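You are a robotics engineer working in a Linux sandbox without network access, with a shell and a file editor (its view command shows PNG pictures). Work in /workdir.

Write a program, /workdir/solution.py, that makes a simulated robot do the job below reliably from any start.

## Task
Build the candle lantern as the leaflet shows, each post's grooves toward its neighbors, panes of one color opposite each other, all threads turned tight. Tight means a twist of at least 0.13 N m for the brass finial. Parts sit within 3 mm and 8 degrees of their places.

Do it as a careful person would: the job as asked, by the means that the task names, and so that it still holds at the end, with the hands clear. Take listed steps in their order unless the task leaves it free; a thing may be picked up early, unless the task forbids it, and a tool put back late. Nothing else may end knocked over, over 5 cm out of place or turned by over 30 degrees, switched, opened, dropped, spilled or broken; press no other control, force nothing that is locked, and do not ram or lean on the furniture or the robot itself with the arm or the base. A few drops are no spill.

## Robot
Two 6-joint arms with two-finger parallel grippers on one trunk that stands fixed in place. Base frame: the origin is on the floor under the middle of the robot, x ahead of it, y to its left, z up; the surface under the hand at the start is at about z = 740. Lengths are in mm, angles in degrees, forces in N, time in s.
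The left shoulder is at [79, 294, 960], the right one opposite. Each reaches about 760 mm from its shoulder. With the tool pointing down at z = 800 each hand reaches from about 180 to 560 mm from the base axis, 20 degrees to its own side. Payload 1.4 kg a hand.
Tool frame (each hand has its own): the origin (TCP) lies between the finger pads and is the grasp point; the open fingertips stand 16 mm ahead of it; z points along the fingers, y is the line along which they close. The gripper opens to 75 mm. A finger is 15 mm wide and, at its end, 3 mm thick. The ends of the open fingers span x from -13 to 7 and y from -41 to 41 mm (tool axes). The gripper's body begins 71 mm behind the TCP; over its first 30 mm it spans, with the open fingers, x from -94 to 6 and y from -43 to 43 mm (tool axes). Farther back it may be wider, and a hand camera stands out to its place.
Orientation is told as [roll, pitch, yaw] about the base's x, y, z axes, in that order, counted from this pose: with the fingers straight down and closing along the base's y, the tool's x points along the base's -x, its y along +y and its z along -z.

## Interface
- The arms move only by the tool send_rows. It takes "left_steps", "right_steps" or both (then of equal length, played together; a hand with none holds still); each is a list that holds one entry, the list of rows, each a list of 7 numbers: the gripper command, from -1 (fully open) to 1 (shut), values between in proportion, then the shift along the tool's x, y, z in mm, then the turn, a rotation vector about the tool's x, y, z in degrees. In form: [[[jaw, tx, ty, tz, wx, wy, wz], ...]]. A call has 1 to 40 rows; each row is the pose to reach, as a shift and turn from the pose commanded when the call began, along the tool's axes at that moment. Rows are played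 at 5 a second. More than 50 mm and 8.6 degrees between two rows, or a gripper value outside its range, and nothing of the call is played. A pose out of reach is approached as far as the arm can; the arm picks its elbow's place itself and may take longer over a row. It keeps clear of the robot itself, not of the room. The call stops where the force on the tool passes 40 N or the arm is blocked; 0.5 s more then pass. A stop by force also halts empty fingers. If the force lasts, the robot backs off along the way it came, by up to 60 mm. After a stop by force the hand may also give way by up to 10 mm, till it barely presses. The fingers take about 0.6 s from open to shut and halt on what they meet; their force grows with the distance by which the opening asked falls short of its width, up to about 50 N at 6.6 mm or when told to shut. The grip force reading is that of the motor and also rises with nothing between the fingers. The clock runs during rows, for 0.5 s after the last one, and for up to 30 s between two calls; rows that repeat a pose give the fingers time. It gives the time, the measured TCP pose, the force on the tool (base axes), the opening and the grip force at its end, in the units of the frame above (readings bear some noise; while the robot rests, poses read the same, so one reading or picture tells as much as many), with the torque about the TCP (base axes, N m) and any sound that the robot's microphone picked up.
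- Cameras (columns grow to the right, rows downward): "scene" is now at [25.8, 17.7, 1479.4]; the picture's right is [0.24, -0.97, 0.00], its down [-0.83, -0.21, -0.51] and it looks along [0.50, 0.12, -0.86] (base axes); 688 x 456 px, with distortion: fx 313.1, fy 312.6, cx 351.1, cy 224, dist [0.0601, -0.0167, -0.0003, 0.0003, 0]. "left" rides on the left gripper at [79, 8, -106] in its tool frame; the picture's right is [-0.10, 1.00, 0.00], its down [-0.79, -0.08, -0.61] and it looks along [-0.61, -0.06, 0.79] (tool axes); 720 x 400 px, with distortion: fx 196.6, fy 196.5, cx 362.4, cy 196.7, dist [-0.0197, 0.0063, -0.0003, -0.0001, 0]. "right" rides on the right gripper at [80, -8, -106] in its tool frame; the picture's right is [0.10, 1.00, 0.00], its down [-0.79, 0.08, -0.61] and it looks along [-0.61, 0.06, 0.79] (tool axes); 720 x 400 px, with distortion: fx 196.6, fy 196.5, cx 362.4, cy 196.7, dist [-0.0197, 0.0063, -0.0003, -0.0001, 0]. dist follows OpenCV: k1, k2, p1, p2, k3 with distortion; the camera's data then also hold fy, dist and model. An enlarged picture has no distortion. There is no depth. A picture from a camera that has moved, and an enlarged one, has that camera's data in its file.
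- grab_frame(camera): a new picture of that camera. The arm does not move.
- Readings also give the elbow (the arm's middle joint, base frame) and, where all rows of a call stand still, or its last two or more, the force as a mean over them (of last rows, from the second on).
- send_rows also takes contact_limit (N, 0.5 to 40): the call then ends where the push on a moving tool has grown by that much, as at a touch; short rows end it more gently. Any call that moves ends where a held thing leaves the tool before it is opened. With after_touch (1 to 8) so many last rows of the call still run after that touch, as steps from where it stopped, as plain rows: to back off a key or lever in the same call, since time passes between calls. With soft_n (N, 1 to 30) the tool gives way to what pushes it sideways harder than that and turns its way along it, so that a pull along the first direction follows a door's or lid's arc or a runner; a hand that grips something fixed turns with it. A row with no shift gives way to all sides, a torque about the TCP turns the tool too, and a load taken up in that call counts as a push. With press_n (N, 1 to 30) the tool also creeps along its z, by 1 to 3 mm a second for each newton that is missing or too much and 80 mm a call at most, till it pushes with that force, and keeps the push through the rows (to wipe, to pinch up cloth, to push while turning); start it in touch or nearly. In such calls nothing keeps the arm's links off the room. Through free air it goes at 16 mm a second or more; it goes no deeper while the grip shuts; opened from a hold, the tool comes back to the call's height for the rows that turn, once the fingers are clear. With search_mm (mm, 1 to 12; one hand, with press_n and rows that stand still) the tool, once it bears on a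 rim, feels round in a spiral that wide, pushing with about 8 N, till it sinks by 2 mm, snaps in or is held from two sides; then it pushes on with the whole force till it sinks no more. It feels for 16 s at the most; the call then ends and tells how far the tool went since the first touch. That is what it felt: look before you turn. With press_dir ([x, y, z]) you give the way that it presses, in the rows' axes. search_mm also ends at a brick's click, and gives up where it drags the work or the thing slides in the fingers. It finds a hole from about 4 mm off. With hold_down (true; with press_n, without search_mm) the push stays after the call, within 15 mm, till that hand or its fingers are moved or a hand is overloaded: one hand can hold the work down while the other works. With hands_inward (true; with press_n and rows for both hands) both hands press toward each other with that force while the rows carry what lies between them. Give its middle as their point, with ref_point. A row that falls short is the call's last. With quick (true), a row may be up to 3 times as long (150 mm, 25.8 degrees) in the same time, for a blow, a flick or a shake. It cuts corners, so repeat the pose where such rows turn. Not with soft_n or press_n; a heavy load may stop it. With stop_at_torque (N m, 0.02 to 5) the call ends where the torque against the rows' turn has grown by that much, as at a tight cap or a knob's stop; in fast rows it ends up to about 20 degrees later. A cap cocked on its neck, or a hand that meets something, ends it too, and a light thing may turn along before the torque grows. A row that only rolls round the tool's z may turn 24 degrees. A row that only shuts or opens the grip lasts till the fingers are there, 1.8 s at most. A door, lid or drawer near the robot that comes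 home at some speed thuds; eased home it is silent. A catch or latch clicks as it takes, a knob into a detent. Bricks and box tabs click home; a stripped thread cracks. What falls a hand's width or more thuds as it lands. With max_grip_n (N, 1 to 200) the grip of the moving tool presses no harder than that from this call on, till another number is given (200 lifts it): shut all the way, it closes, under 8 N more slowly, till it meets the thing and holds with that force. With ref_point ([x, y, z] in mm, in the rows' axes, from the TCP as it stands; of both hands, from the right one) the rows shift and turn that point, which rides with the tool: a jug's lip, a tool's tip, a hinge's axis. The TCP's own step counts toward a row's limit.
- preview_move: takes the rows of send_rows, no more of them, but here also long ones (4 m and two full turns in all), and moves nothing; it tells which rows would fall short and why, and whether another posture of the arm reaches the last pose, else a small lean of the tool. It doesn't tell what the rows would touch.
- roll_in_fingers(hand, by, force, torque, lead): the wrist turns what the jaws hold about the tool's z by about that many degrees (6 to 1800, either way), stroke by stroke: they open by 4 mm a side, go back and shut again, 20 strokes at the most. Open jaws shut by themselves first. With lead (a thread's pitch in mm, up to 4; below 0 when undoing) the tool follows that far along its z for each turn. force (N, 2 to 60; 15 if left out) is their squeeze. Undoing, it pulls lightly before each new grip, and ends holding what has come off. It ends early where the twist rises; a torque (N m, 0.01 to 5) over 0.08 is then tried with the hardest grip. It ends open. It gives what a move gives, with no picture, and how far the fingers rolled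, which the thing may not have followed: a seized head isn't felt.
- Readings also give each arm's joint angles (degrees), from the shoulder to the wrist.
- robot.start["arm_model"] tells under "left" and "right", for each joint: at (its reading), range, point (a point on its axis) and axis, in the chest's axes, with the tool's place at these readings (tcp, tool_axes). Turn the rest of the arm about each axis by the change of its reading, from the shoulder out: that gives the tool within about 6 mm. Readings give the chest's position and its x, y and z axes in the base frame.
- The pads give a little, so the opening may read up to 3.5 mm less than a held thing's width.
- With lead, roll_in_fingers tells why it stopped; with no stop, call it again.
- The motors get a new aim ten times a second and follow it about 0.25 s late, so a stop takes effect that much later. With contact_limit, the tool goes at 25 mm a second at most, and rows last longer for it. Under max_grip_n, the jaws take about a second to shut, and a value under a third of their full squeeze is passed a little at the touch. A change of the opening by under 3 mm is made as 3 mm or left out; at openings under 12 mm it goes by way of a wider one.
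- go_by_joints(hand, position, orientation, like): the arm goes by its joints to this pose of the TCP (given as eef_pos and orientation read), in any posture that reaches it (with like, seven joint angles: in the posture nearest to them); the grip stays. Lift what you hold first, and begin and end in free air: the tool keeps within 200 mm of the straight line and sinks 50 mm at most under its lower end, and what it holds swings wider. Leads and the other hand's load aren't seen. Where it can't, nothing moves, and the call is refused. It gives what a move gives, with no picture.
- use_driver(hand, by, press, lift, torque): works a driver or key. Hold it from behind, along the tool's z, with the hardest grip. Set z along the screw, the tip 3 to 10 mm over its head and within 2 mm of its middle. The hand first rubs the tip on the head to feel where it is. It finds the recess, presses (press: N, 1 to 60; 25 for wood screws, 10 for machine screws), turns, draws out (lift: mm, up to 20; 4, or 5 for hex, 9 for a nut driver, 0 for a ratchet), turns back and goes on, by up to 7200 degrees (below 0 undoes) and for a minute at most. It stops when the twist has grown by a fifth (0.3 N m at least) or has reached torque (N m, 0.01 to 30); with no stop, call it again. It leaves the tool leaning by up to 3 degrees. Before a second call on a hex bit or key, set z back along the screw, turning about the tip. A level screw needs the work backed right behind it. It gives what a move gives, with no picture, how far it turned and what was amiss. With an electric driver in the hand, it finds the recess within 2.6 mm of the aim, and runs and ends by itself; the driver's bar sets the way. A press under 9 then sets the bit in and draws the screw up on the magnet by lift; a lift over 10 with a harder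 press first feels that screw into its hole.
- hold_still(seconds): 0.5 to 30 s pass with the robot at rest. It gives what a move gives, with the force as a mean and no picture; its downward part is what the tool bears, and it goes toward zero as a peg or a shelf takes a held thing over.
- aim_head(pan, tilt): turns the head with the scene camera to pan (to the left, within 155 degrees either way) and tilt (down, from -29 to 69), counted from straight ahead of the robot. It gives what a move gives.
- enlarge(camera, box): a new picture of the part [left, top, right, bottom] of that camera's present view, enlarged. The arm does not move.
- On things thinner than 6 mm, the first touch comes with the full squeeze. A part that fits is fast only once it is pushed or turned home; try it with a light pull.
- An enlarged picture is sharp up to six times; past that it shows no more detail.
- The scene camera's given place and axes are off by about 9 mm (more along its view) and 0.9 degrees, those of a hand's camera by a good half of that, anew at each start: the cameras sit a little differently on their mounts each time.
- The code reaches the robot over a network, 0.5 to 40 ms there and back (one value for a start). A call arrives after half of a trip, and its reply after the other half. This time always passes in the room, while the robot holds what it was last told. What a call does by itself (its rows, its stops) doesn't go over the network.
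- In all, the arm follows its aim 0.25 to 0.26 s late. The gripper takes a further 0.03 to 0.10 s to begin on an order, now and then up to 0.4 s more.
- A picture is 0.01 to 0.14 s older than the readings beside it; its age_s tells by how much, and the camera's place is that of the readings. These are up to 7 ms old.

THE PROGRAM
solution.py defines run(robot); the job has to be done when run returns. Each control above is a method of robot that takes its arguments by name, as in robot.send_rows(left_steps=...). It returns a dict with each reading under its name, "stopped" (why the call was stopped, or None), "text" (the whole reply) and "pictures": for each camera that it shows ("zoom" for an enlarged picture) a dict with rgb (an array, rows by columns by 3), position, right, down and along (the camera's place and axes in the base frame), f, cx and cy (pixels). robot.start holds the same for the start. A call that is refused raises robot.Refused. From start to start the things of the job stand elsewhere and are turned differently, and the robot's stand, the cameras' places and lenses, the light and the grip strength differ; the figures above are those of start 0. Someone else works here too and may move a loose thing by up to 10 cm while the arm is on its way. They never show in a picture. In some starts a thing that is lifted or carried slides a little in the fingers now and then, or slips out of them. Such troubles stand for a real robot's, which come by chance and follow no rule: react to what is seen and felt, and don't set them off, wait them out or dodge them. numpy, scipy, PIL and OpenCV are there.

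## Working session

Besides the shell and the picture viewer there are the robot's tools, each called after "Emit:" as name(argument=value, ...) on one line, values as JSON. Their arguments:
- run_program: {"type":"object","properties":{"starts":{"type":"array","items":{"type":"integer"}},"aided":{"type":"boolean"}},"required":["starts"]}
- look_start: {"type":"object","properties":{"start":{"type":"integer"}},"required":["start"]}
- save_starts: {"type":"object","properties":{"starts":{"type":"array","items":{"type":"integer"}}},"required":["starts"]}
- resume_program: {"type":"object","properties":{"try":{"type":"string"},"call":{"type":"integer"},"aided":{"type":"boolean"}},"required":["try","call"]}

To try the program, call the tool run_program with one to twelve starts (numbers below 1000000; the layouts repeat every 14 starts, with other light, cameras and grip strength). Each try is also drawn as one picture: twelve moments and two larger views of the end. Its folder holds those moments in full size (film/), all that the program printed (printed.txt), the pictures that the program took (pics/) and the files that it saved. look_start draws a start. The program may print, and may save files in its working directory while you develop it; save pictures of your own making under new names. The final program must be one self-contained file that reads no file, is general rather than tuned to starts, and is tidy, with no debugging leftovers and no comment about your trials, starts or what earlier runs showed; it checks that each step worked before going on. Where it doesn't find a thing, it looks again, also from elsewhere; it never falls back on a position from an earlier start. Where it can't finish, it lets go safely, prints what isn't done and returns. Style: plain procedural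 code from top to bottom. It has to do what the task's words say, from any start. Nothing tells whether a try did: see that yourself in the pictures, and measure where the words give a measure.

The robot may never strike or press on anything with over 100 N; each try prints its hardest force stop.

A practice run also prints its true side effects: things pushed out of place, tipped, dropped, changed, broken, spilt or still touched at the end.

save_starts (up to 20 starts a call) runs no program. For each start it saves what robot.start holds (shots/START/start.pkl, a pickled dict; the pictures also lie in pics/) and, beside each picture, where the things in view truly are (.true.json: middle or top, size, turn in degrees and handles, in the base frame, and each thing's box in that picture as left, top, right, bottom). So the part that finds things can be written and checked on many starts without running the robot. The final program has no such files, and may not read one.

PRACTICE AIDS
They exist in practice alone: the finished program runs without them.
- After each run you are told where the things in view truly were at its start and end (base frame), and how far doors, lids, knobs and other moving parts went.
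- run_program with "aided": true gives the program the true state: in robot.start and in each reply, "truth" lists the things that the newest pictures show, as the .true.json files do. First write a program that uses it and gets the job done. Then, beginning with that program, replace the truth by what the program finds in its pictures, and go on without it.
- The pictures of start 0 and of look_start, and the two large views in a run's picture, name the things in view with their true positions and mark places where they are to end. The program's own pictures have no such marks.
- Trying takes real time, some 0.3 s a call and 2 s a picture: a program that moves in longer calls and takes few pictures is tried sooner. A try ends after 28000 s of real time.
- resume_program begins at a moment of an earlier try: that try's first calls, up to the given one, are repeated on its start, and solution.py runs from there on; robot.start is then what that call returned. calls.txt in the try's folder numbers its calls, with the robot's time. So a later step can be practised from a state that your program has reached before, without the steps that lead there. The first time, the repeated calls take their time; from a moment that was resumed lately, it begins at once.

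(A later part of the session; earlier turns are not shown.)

```bash
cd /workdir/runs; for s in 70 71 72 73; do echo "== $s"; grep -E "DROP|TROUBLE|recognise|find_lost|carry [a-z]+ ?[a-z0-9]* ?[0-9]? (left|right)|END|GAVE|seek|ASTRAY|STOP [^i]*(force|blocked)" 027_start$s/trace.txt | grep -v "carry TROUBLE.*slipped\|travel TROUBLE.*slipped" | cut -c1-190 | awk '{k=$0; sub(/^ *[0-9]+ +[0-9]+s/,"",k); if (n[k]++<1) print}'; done
```

```text
== 70
  88  116s carry frame right tilt 10 cost 4.2 to [ 414.  -386.   740.     0.     0.   179.3] real 176
 100  138s DROP frame [ 429.2 -178.3  806.6]
 121  150s   find_lost scene [('frame', [([432.0, -178.0, 759.0], -167.0, 12)]), ('finial 2', [([415.0, -203.0, 752.0], -11.0, 0), ([615.0, 93.0, 752.0], 78.0, 0), ([498.0, -207.0, 752.0], 1
 128  175s   recognise frame True [ 431.5 -179.5  758.3] lean 11 fallen None score 2.24 TRUE [([432.0, -178.0, 759.0], -167.0, 12)]
 135  185s   recognise finial 2 False TRUE [([415.0, -203.0, 752.0], -11.0, 0), ([615.0, 93.0, 752.0], 78.0, 0), ([498.0, -207.0, 752.0], 117.0, 0), ([669.0, -161.0, 752.0], -103.0, 0)]
 147  202s   recognise finial 2 True [ 493.5 -205.5  752.6] lean 0  None score 0.81 TRUE [([498.0, -207.0, 752.0], 117.0, 0)]
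 149  218s carry frame right tilt 20 cost 2.4 to [ 451.2 -381.3  763.9   -8.3  -18.8  -47. ] real 312
 173  260s   recognise frame True [ 454.3 -385.   745. ] lean 0  None score 1.98 TRUE [([456.0, -383.0, 745.0], 133.0, 0)]
 173  260s carry base left tilt 20 cost 0.1 to [330.   0. 740.  -0.  -0. -90.] real 351
 193  295s carry post 3 right tilt 25 cost 0.8 to [ 50. -50.  15.   0.   0.  90.] real 377
 205  318s DROP post 3 [ 565.8 -114.8  793. ]
 226  330s   find_lost scene [('post 3', [([552.0, 37.0, 814.0], -85.0, 0), ([556.0, -13.0, 814.0], -85.0, 0), ([561.0, -63.0, 814.0], -85.0, 0), ([565.0, -113.0, 814.0], -85.0, 0)])]
 233  349s   recognise post 3 True [ 565.1 -115.5  812.7] lean 0  holder score 0.78 TRUE [([565.0, -113.0, 814.0], -85.0, 0)]
 235  365s carry post 3 right tilt 25 cost 0.8 to [ 50. -50.  15.   0.   0.  90.] real 452
 285  421s carry post 0 left tilt 30 cost 0.9 to [-50. -50.  15.   0.   0.   0.] real 519
 298  444s DROP post 0 [437.5  45.3 920.8]
 319  455s   find_lost scene [('post 0', [([341.0, 10.0, 770.0], -78.0, 90)])]
 326  474s   recognise post 0 True [341.3   8.7 769.8] lean 90 fallen None score 1.64 TRUE [([341.0, 10.0, 770.0], -78.0, 90)]
 328  488s carry post 1 left tilt 40 cost 1.1 to [-50. -50.  15.   0.   0.   0.] real 603
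 340  507s DROP post 1 [532.9 -18.2 808.6]
 361  519s   find_lost scene [('post 0', [([341.0, 10.0, 770.0], -78.0, 90), ([442.0, -12.0, 762.0], -89.0, 79)]), ('post 1', [([341.0, 10.0, 770.0], -78.0, 90), ([442.0, -12.0, 762.0], -89.
 368  541s   recognise post 1 True [340.2   8.7 769.5] lean 90 fallen None score 1.50 TRUE [([341.0, 10.0, 770.0], -78.0, 90)]
 375  551s   recognise post 0 True [390.4 -14.9 778.9] lean 63 fallen None score 0.44 TRUE [([442.0, -12.0, 762.0], -89.0, 79)]
 377  565s carry post 2 right tilt 50 cost 1.4 to [-50. -50.  15.   0.   0.   0.] real 705
 452  662s   recognise post 1 True [340.8   9.8 769.6] lean 90 fallen None score 1.50 TRUE [([341.0, 10.0, 770.0], -78.0, 90)]
 459  672s   recognise post 0 True [417.6 -14.6 773.4] lean 67 fallen None score 0.62 TRUE [([442.0, -12.0, 762.0], -89.0, 79)]
 461  687s carry post 0 left tilt 60 cost 2.0 to [534.  208.  740.    0.    0.  153.3] real 881
 474  712s    ASTRAY [12.8  4.3 -6.1 -0.5  3.1  0.5] [ 33.7  63.4  72.3  53.3 150.2 -74.2] [ 33.8  63.4  70.9  55.6 153.3 -73.9] ["left joints allow a turn about the tool's z of: [40.0, -200
 475  713s    ASTRAY [12.8  4.3 -6.1 -0.5  3.1  0.6] [ 33.7  63.4  72.3  53.3 150.2 -74.2] [ 33.8  63.4  70.9  55.6 153.3 -74. ] []
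 476  714s    ASTRAY [12.2  3.1 -4.4 -1.3  3.5  0.1] [ 33.7  63.4  72.3  53.3 150.2 -74.2] [ 33.7  62.7  73.1  52.7 153.9 -74.8] ["left joints allow a turn about the tool's z of: [40.0, -200
 477  715s    ASTRAY [12.2  3.1 -4.4 -1.3  3.6  0.1] [ 33.7  63.4  72.3  53.3 150.2 -74.2] [ 33.7  62.7  73.1  52.7 154.  -74.8] []
 487  734s   recognise post 0 True [565.4 259.9 748.8] lean 90 fallen None score 1.66 TRUE [([563.0, 263.0, 750.0], 152.0, 90)]
 487  734s carry post 0 left tilt 70 cost 1.2 to [534.  208.  740.    0.    0.  119.9] real 930
 511  786s   recognise post 0 True [537.1 206.7 802. ] lean 0  None score 1.21 TRUE [([535.0, 209.0, 802.0], -59.0, 180)]
 511  786s carry post 0 left tilt 30 cost 0.9 to [-50.  50.  15.  -0.  -0. -90.] real 977
 580  865s   find_lost scene [('post 1', [([341.0, 10.0, 770.0], -78.0, 90), ([385.0, 58.0, 818.0], -92.0, 180)])]
 587  884s   recognise post 1 True [340.8   9.5 769.8] lean 90 fallen None score 1.05 TRUE [([341.0, 10.0, 770.0], -78.0, 90)]
 612  924s   recognise post 1 True [340.6   9.6 769.2] lean 90 fallen None score 1.64 TRUE [([341.0, 10.0, 770.0], -78.0, 90)]
 637  964s   recognise post 1 True [340.7   7.9 770.5] lean 90 fallen None score 0.98 TRUE [([341.0, 10.0, 770.0], -78.0, 90)]
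 662  999s   recognise post 1 True [340.5   9.3 769.7] lean 90 fallen None score 1.56 TRUE [([341.0, 10.0, 770.0], -78.0, 90)]
 687 1032s   recognise post 1 True [340.8   9.2 769.6] lean 90 fallen None score 1.39 TRUE [([341.0, 10.0, 770.0], -78.0, 90)]
 712 1067s   recognise post 1 True [341.3   9.7 770.1] lean 90 fallen None score 0.96 TRUE [([341.0, 10.0, 770.0], -78.0, 90)]
 737 1102s   recognise post 1 True [340.6   9.1 769.6] lean 90 fallen None score 1.14 TRUE [([341.0, 10.0, 770.0], -78.0, 90)]
 739 1117s GAVE UP there is no way to reach the post 1
 739 1117s carry finial 2 right tilt 15 cost 1.4 to [-50.  -50.  154.5   0.    0.   15. ] real 1449
 776 1160s carry finial 0 right tilt 15 cost 1.4 to [ 50.  -50.  154.5   0.    0.   90. ] real 1500
    if time.time() - DEV.t0 > DROP.limit: raise KeyError('time')
 776 1160s END real 1500 cpu 254 MB 355
== 71
  88  114s carry frame right tilt 10 cost 4.3 to [ 480.  -332.   740.     0.     0.   149.2] real 162
 100  136s DROP frame [ 366.  -156.4  792.2]
 121  152s   find_lost scene [('frame', [([363.0, -172.0, 745.0], 1.0, 0)])]
 128  174s   recognise frame True [ 364.1 -173.1  745. ] lean 0  None score 2.06 TRUE [([363.0, -172.0, 745.0], 1.0, 0)]
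 130  190s carry base left tilt 20 cost 0.1 to [310.   0. 740.   0.   0. 180.] real 250
 150  220s carry cup left tilt 25 cost 2.3 to [  0.   0.  16.   0.   0. -45.] real 276
 162  240s DROP cup [349.1 115.7 908.8]
 182  253s   find_lost scene [('cup', [([348.0, 110.0, 749.0], 104.0, 0)])]
 189  273s   recognise cup True [349.1 108.6 749. ] lean 0  None score 2.27 TRUE [([348.0, 110.0, 749.0], 104.0, 0)]
 191  287s carry cup left tilt 30 cost 2.7 to [  0.   0.  16.   0.   0. 120.] real 343
 202  305s DROP cup [350.  111.1 774.9]
 223  324s   find_lost scene [('cup', [([349.0, 110.0, 749.0], 104.0, 0)])]
 230  344s   recognise cup True [350.4 109.4 749. ] lean 0  None score 2.18 TRUE [([349.0, 110.0, 749.0], 104.0, 0)]
 232  359s carry cup left tilt 30 cost 2.7 to [  0.   0.  16.   0.   0. -30.] real 411
 287  421s carry candle left tilt 30 cost 0.5 to [  0.   0.  19.   0.   0. -30.] real 480
 293  434s   look TROUBLE the candle is not where it was
 293  434s   take TROUBLE the candle is not where it was
 293  434s   carry TROUBLE the candle is not where it was
 310  443s   find_lost scene [('candle', [([496.0, 299.0, 774.0], -148.0, 0)])]
 317  466s   recognise candle True [498.2 296.9 774. ] lean 0  None score 0.63 TRUE [([496.0, 299.0, 774.0], -148.0, 0)]
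 319  483s carry candle left tilt 30 cost 0.5 to [   0.    0.   19.   -0.   -0. -150.] real 552
 331  501s DROP candle [480.7 229.8 821.6]
 351  515s   find_lost scene [('candle', [([461.0, 178.0, 760.0], 160.0, 90)])]
 358  536s   recognise candle True [462.6 177.4 758. ] lean 89 fallen None score 0.74 TRUE [([461.0, 178.0, 760.0], 160.0, 90)]
 360  550s carry candle left tilt 60 cost 0.7 to [450.  226.  740.    0.    0.    9.9] real 619
 384  595s   recognise candle True [450.5 226.2 774. ] lean 0  None score 0.98 TRUE [([449.0, 226.0, 774.0], -46.0, 0)]
 384  595s carry candle left tilt 30 cost 0.5 to [  0.   0.  19.   0.   0. 180.] real 666
 403  630s DROP candle [302.   -0.5 912.6]
 423  648s   find_lost scene [('candle', [([301.0, -2.0, 794.0], -81.0, 0)])]
 430  666s   recognise candle True [302.1  -3.  792.5] lean 0  base score 1.08 TRUE [([301.0, -2.0, 794.0], -81.0, 0)]
 432  679s carry finial 1 left tilt 15 cost 1.4 to [-50.  -50.  154.5   0.    0.  -60. ] real 751
 450  708s DROP finial 1 [351.9  48.5 931.8]
 469  724s   find_lost scene [('finial 1', [([580.0, -179.0, 752.0], -103.0, 0), ([219.0, 195.0, 752.0], -147.0, 0), ([350.0, 49.0, 907.0], 70.0, 0), ([365.0, -191.0, 752.0], -101.0, 0)])]
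 476  743s   recognise finial 1 True [351.8  48.5 906.7] lean 0  base score 1.23 TRUE [([350.0, 49.0, 907.0], 70.0, 0)]
 478  758s carry finial 2 right tilt 15 cost 1.4 to [ 50.  -50.  154.5   0.    0.   30. ] real 843
 493  785s DROP finial 2 [251.2  49.4 934.1]
 510  799s   find_lost scene [('finial 2', [([308.0, 31.0, 770.0], 98.0, 90)])]
 517  816s   recognise finial 2 True [309.9  30.1 770. ] lean 89 fallen None score 1.13 TRUE [([308.0, 31.0, 770.0], 98.0, 90)]
 538  856s   recognise finial 2 True [309.6  29.4 770.1] lean 89 fallen None score 1.22 TRUE [([308.0, 31.0, 770.0], 98.0, 90)]
 559  896s   recognise finial 2 True [309.8  29.6 769.9] lean 90 fallen None score 1.50 TRUE [([308.0, 31.0, 770.0], 98.0, 90)]
 580  937s   recognise finial 2 True [309.6  29.8 769.7] lean 91 fallen None score 1.31 TRUE [([308.0, 31.0, 770.0], 98.0, 90)]
 601  979s   recognise finial 2 True [309.6  29.6 769.6] lean 89 fallen None score 1.35 TRUE [([308.0, 31.0, 770.0], 98.0, 90)]
 622 1020s   recognise finial 2 True [311.4  29.7 768.8] lean 97 fallen None score 0.95 TRUE [([308.0, 31.0, 770.0], 98.0, 90)]
 643 1062s   recognise finial 2 True [309.3  29.3 770.7] lean 90 fallen None score 1.31 TRUE [([308.0, 31.0, 770.0], 98.0, 90)]
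 664 1102s   recognise finial 2 True [309.6  28.8 770.3] lean 90 fallen None score 1.25 TRUE [([308.0, 31.0, 770.0], 98.0, 90)]
 685 1141s   recognise finial 2 True [309.6  30.1 769.8] lean 87 fallen None score 1.24 TRUE [([308.0, 31.0, 770.0], 98.0, 90)]
 706 1179s   recognise finial 2 True [309.5  29.8 769.8] lean 88 fallen None score 1.33 TRUE [([308.0, 31.0, 770.0], 98.0, 90)]
 708 1193s GAVE UP there is no way to reach the finial 2
 708 1193s carry post 3 right tilt 30 cost 0.9 to [ 50. -50.  15.   0.   0.  90.] real 1504
    if time.time() - DEV.t0 > DROP.limit: raise KeyError('time')
 708 1193s END real 1504 cpu 297 MB 394
== 72
  93  112s   find_lost scene [('candle', [([617.0, -24.0, 774.0], -141.0, 0)])]
 100  134s   recognise candle False TRUE [([617.0, -24.0, 774.0], -141.0, 0)]
 108  150s seek_from_above ['candle']
 116  168s   find_lost left [('candle', [([617.0, -24.0, 774.0], -141.0, 0)])]
 123  183s   recognise candle True [604.1 -21.1 774. ] lean 0  None score 0.82 TRUE [([617.0, -24.0, 774.0], -141.0, 0)]
 125  198s carry finial 1 left tilt 15 cost 3.3 to [ 270.  106.  740.   -0.   -0. -150.] real 270
 138  219s DROP finial 1 [270.5 107.6 774.9]
 141  223s   feel_way TROUBLE the finial 1 slipped out of the fingers
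 159  234s   find_lost scene [('finial 1', [([528.0, -282.0, 752.0], 38.0, 0), ([356.0, -205.0, 752.0], -63.0, 0), ([283.0, 101.0, 752.0], -158.0, 0), ([670.0, -237.0, 752.0], -174.0, 0)])]
 166  252s   recognise finial 1 True [271.1 107.2 752.6] lean 0  None score 1.94 TRUE [([283.0, 101.0, 752.0], -158.0, 0)]
 168  265s carry base left tilt 20 cost 0.1 to [300. -30. 740.  -0.  -0. -90.] real 336
 188  296s carry finial 2 right tilt 15 cost 1.4 to [-50.  -50.  154.5   0.    0.    0. ] real 367
 194  311s   look TROUBLE the finial 2 is not where it was
 194  311s   take TROUBLE the finial 2 is not where it was
 194  311s   carry TROUBLE the finial 2 is not where it was
 212  321s   find_lost scene [('finial 2', [([475.0, -326.0, 752.0], 52.0, 0), ([356.0, -205.0, 752.0], -63.0, 0), ([283.0, 101.0, 752.0], -158.0, 0), ([670.0, -237.0, 752.0], -174.0, 0)])]
 220  343s   recognise finial 2 True [ 460.7 -321.9  752.6] lean 0  None score 1.20 TRUE [([475.0, -326.0, 752.0], 52.0, 0)]
 222  359s carry finial 1 left tilt 15 cost 1.4 to [ -50.   -50.   154.5   -0.    -0.  -135. ] real 438
 255  404s carry finial 2 right tilt 15 cost 1.4 to [ 50.  -50.  154.5   0.    0.  180. ] real 488
 268  428s DROP finial 2 [ 340.9 -161.7  876.1]
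 287  439s   find_lost scene [('finial 2', [([305.0, -171.0, 749.0], 159.0, 114)])]
 294  459s   recognise finial 2 True [ 291.9 -165.5  749.1] lean 115 fallen None score 1.74 TRUE [([305.0, -171.0, 749.0], 159.0, 114)]
 296  474s carry finial 2 right tilt 100 cost 7.5 to [ 530.1 -319.6  750.7   62.2  -73.5   62.2] real 568
 318  517s   recognise finial 2 True [ 526.2 -331.4  750.5] lean 90 fallen None score 1.74 TRUE [([540.0, -335.0, 750.0], 171.0, 90)]
 318  517s carry finial 2 right tilt 65 cost 2.3 to [ 525.5 -317.9  742.8    5.2   14.4  -39.7] real 608
 342  571s   recognise finial 2 True [ 526.4 -319.9  752.6] lean 0  None score 1.11 TRUE [([540.0, -323.0, 752.0], 161.0, 0)]
 342  571s carry finial 2 right tilt 15 cost 1.4 to [  50.   -50.   154.5   -0.    -0.  -165. ] real 658
 398  629s carry finial 0 right tilt 15 cost 1.4 to [ 50.   50.  154.5  -0.   -0.  -90. ] real 724
 411  649s DROP finial 0 [352.2 -92.5 934.5]
 429  660s   find_lost scene [('finial 0', [([494.0, -124.0, 762.0], -91.0, 90)])]
 436  680s   recognise finial 0 True [ 481.8 -120.5  761.3] lean 88 fallen None score 1.36 TRUE [([494.0, -124.0, 762.0], -91.0, 90)]
 458  722s   recognise finial 0 True [ 482.3 -120.2  761.5] lean 89 fallen None score 1.68 TRUE [([494.0, -124.0, 762.0], -91.0, 90)]
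 480  764s   recognise finial 0 True [ 481.9 -119.8  762. ] lean 89 fallen None score 1.63 TRUE [([494.0, -124.0, 762.0], -91.0, 90)]
 502  806s   recognise finial 0 True [ 481.7 -120.7  761.8] lean 88 fallen None score 1.27 TRUE [([494.0, -124.0, 762.0], -91.0, 90)]
 524  847s   recognise finial 0 True [ 481.8 -120.4  762.1] lean 89 fallen None score 1.69 TRUE [([494.0, -124.0, 762.0], -91.0, 90)]
 546  889s   recognise finial 0 True [ 481.5 -120.   761.5] lean 90 fallen None score 1.50 TRUE [([494.0, -124.0, 762.0], -91.0, 90)]
 568  930s   recognise finial 0 True [ 481.5 -120.2  761.8] lean 88 fallen None score 1.72 TRUE [([494.0, -124.0, 762.0], -91.0, 90)]
 570  944s carry finial 0 right tilt 40 cost 5.8 to [ 397.5 -196.9  742.8   -8.2  -13.5  -62.5] real 1182
 593  988s   recognise finial 0 True [ 398.5 -190.8  752.6] lean 0  None score 1.90 TRUE [([411.0, -195.0, 752.0], -88.0, 0)]
 593  988s carry finial 0 right tilt 15 cost 1.4 to [ 50.   50.  154.5   0.    0.  120. ] real 1224
 631 1035s carry finial 3 right tilt 35 cost 1.8 to [-50.   50.  154.5  -0.   -0.  -90. ] real 1266
 644 1056s DROP finial 3 [ 630.7 -220.1  845.2]
 662 1070s   find_lost scene [('finial 3', [([635.0, -183.0, 749.0], -155.0, 114)])]
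 669 1089s   recognise finial 3 True [ 622.9 -180.2  748.5] lean 112 fallen None score 1.77 TRUE [([635.0, -183.0, 749.0], -155.0, 114)]
 671 1103s carry finial 3 right tilt 110 cost 9.4 to [ 405.4 -218.1  750.7  -80.5   61.3   80.5] real 1328
 693 1149s   recognise finial 3 True [ 397.3 -208.8  749.9] lean 90 fallen None score 1.22 TRUE [([410.0, -214.0, 750.0], -164.0, 90)]
 693 1149s carry finial 3 right tilt 80 cost 3.4 to [ 400.5 -224.1  745.4  -19.8   25.4   74.1] real 1375
 717 1196s   recognise finial 3 True [ 399.1 -222.7  752.6] lean 0  None score 1.91 TRUE [([412.0, -228.0, 752.0], 144.0, 0)]
 717 1196s carry finial 3 right tilt 15 cost 1.4 to [-50.   50.  154.5   0.    0.  180. ] real 1417
 773 1252s carry candle left tilt 50 cost 1.6 to [528.  130.  740.    0.    0.  120.3] real 1487
 788 1278s DROP candle [524.5 132.6 743.1]
 797 1287s carry candle left tilt 30 cost 1.5 to [  0.   0.  19.   0.   0. 105.] real 1512
    if time.time() - DEV.t0 > DROP.limit: raise KeyError('time')
 797 1287s END real 1512 cpu 253 MB 357
== 73
  87  112s carry frame right tilt 10 cost 4.0 to [ 360.  -356.   740.    -0.    -0.  -121.2] real 157
 100  134s DROP frame [ 360.4 -355.9  750.1]
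 103  138s   feel_way TROUBLE the frame slipped out of the fingers
 120  149s   find_lost scene [('frame', [([361.0, -340.0, 745.0], -120.0, 0)])]
 128  171s   recognise frame True [ 360.7 -354.6  745. ] lean 0  None score 1.59 TRUE [([361.0, -340.0, 745.0], -120.0, 0)]
 131  188s carry finial 0 right tilt 15 cost 4.0 to [ 390. -140.  740.    0.    0.  150.] real 245
 150  218s carry base left tilt 20 cost 0.1 to [330.   0. 740.  -0.  -0. -90.] real 268
 171  253s carry finial 0 right tilt 15 cost 1.4 to [ -50.   -50.   154.5   -0.    -0.  -135. ] real 295
 190  286s DROP finial 0 [280.4  60.1 932.1]
 210  303s   find_lost scene [('finial 0', [([260.0, 158.0, 750.0], -4.0, 90)])]
 217  322s   recognise finial 0 True [264.2 145.  750.7] lean 89 fallen None score 1.72 TRUE [([260.0, 158.0, 750.0], -4.0, 90)]
 219  336s carry finial 0 left tilt 100 cost 7.3 to [448.7 201.5 750.7 -64.8  72.   64.8] real 375
 247  363s   find_lost scene [('finial 0', [([300.0, 250.0, 750.0], -112.0, 90)])]
 254  383s   recognise finial 0 True [306.6 235.8 750.9] lean 90 fallen None score 1.77 TRUE [([300.0, 250.0, 750.0], -112.0, 90)]
 277  419s   recognise finial 0 True [306.4 236.3 749.6] lean 92 fallen None score 1.14 TRUE [([300.0, 250.0, 750.0], -112.0, 90)]
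 279  434s carry finial 0 left tilt 110 cost 10.0 to [448.9 165.6 750.7  85.8  56.8 -85.8] real 483
 286  443s    ASTRAY [ -5.3   0.1 -11.8  -0.1   0.1   0.3] [ 11.3   8.3 153.   -1.   87.3  -9.6] [ 11.6   5.1 151.8   3.6  87.6  -9.6] ["left hand out of reach, approached as far as the arm 
 287  444s    ASTRAY [ -5.3   0.1 -11.8  -0.1   0.1   0.3] [ 11.3   8.3 153.   -1.   87.3  -9.6] [ 11.6   5.1 151.8   3.6  87.6  -9.6] []
 288  445s    ASTRAY [ -5.3   0.1 -11.7  -0.1   0.1   0.3] [ 11.3   8.3 153.   -1.   87.3  -9.6] [ 11.6   5.1 151.8   3.6  87.6  -9.6] ["left hand out of reach, approached as far as the arm 
 289  446s    ASTRAY [ -5.2   0.1 -11.7  -0.1   0.1   0.3] [ 11.3   8.3 153.   -1.   87.3  -9.6] [ 11.6   5.1 151.8   3.6  87.6  -9.6] []
 289  446s   take TROUBLE something is in the way of the fingers at the finial 0
 289  446s   carry TROUBLE something is in the way of the fingers at the finial 0
 305  456s   find_lost scene [('cup', [([362.0, 267.0, 749.0], -83.0, 0)]), ('finial 0', [([300.0, 250.0, 750.0], -112.0, 90)])]
 312  481s   recognise cup True [368.5 251.4 749. ] lean 0  None score 2.06 TRUE [([362.0, 267.0, 749.0], -83.0, 0)]
 319  492s   recognise finial 0 True [307.1 236.4 750.1] lean 90 fallen None score 1.74 TRUE [([300.0, 250.0, 750.0], -112.0, 90)]
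 342  530s   recognise finial 0 True [306.1 235.7 750.5] lean 91 fallen None score 1.18 TRUE [([300.0, 250.0, 750.0], -112.0, 90)]
 344  545s carry finial 0 left tilt 110 cost 9.1 to [301.5 333.5 750.7 -74.2  66.   74.2] real 628
 351  553s    ASTRAY [ -5.1   0.8 -12.4   0.   -0.1   0.2] [ 11.3   8.  153.3  -1.2  87.4  -9.4] [ 11.1   4.4 152.3   3.3  87.2  -9.7] ["left hand out of reach, approached as far as the arm 
 352  554s    ASTRAY [ -5.    0.8 -12.5   0.   -0.1   0.2] [ 11.3   8.  153.3  -1.2  87.4  -9.4] [ 11.1   4.3 152.3   3.3  87.2  -9.7] []
 353  555s    ASTRAY [ -5.    0.8 -12.5   0.   -0.1   0.2] [ 11.3   8.  153.3  -1.2  87.4  -9.4] [ 11.1   4.3 152.3   3.3  87.2  -9.7] ["left hand out of reach, approached as far as the arm 
 377  585s   recognise finial 0 True [306.9 236.3 749.8] lean 90 fallen None score 1.48 TRUE [([300.0, 250.0, 750.0], -112.0, 90)]
 400  621s   recognise finial 0 False TRUE [([300.0, 250.0, 750.0], -112.0, 90)]
 407  631s   recognise finial 0 True [306.8 237.1 749.9] lean 90 fallen None score 1.15 TRUE [([300.0, 250.0, 750.0], -112.0, 90)]
 430  668s   recognise finial 0 True [306.7 235.7 750.6] lean 91 fallen None score 1.66 TRUE [([300.0, 250.0, 750.0], -112.0, 90)]
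 453  704s   recognise finial 0 True [306.7 236.  750.5] lean 90 fallen None score 1.80 TRUE [([300.0, 250.0, 750.0], -112.0, 90)]
 476  740s   recognise finial 0 True [306.2 236.2 750.5] lean 89 fallen None score 1.53 TRUE [([300.0, 250.0, 750.0], -112.0, 90)]
 499  776s   recognise finial 0 True [306.6 236.  750.1] lean 91 fallen None score 1.18 TRUE [([300.0, 250.0, 750.0], -112.0, 90)]
 501  792s GAVE UP there is no way to reach the finial 0
 501  792s carry candle left tilt 30 cost 0.5 to [   0.    0.   19.   -0.   -0. -135.] real 955
 513  809s DROP candle [348.1 190.1 797.9]
 532  822s   find_lost scene [('candle', [([322.0, 251.0, 760.0], 13.0, 90)]), ('finial 0', [([292.0, 250.0, 750.0], -119.0, 90)])]
 539  846s   recognise finial 0 True [299.2 236.  750.7] lean 89 fallen None score 1.77 TRUE [([292.0, 250.0, 750.0], -119.0, 90)]
 546  857s   recognise candle True [329.8 236.6 759.3] lean 90 fallen None score 0.78 TRUE [([322.0, 251.0, 760.0], 13.0, 90)]
 548  872s carry candle left tilt 60 cost 3.7 to [480.  166.  740.    0.    0.   12.1] real 1044
 555  881s   take TROUBLE something is in the way of the fingers at the candle
 555  881s   carry TROUBLE something is in the way of the fingers at the candle
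 570  890s   find_lost scene [('candle', [([321.0, 251.0, 760.0], 13.0, 90)]), ('finial 0', [([292.0, 247.0, 750.0], -120.0, 90)])]
 577  914s   recognise finial 0 True [299.2 233.5 750.6] lean 91 fallen None score 1.29 TRUE [([292.0, 247.0, 750.0], -120.0, 90)]
 584  922s   recognise candle True [329.  236.5 759.2] lean 90 fallen None score 0.59 TRUE [([321.0, 251.0, 760.0], 13.0, 90)]
 586  938s carry candle left tilt 60 cost 3.7 to [480.  166.  740.    0.    0.   12.1] real 1138
 610  978s   recognise candle True [484.1 163.8 774. ] lean 0  None score 1.06 TRUE [([477.0, 180.0, 774.0], -70.0, 0)]
 610  978s carry finial 0 left tilt 65 cost 2.5 to [282.  187.3 742.8  11.8  11.8 -89.4] real 1172
 635 1027s   recognise finial 0 True [279.7 184.9 752.6] lean 0  None score 1.81 TRUE [([274.0, 198.0, 752.0], -98.0, 0)]
 635 1027s carry candle left tilt 30 cost 0.5 to [  0.   0.  19.   0.   0. -15.] real 1212
 654 1060s DROP candle [331.6   7.1 910. ]
 675 1079s   find_lost scene [('candle', [([347.0, 78.0, 780.0], 18.0, 90)])]
 682 1097s   recognise candle True [351.5  63.7 780.6] lean 88 fallen None score 1.33 TRUE [([347.0, 78.0, 780.0], 18.0, 90)]
 684 1109s carry candle left tilt 40 cost 1.6 to [498.  136.  740.    0.    0.   77.7] real 1287
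 708 1160s   recognise candle True [499.6 136.3 774. ] lean 0  None score 1.04 TRUE [([494.0, 153.0, 774.0], -179.0, 0)]
 708 1160s carry candle left tilt 30 cost 0.5 to [  0.   0.  19.   0.   0. -15.] real 1327
 758 1216s carry candle right tilt 30 cost 0.5 to [  0.   0.  19.  -0.  -0. -90.] real 1383
 814 1280s carry candle right tilt 30 cost 0.6 to [  0.   0.  19.  -0.  -0. -90.] real 1454
 843 1308s   find_lost scene [('candle', [([327.0, 17.0, 790.0], 72.0, 0)])]
 850 1326s   recognise candle True [328.7   2.9 790.5] lean 0  base score 1.08 TRUE [([327.0, 17.0, 790.0], 72.0, 0)]
 852 1338s carry candle right tilt 30 cost 0.5 to [  0.   0.  19.   0.   0. 180.] real 1514
    if time.time() - DEV.t0 > DROP.limit: raise KeyError('time')
 852 1338s END real 1514 cpu 249 MB 397
```

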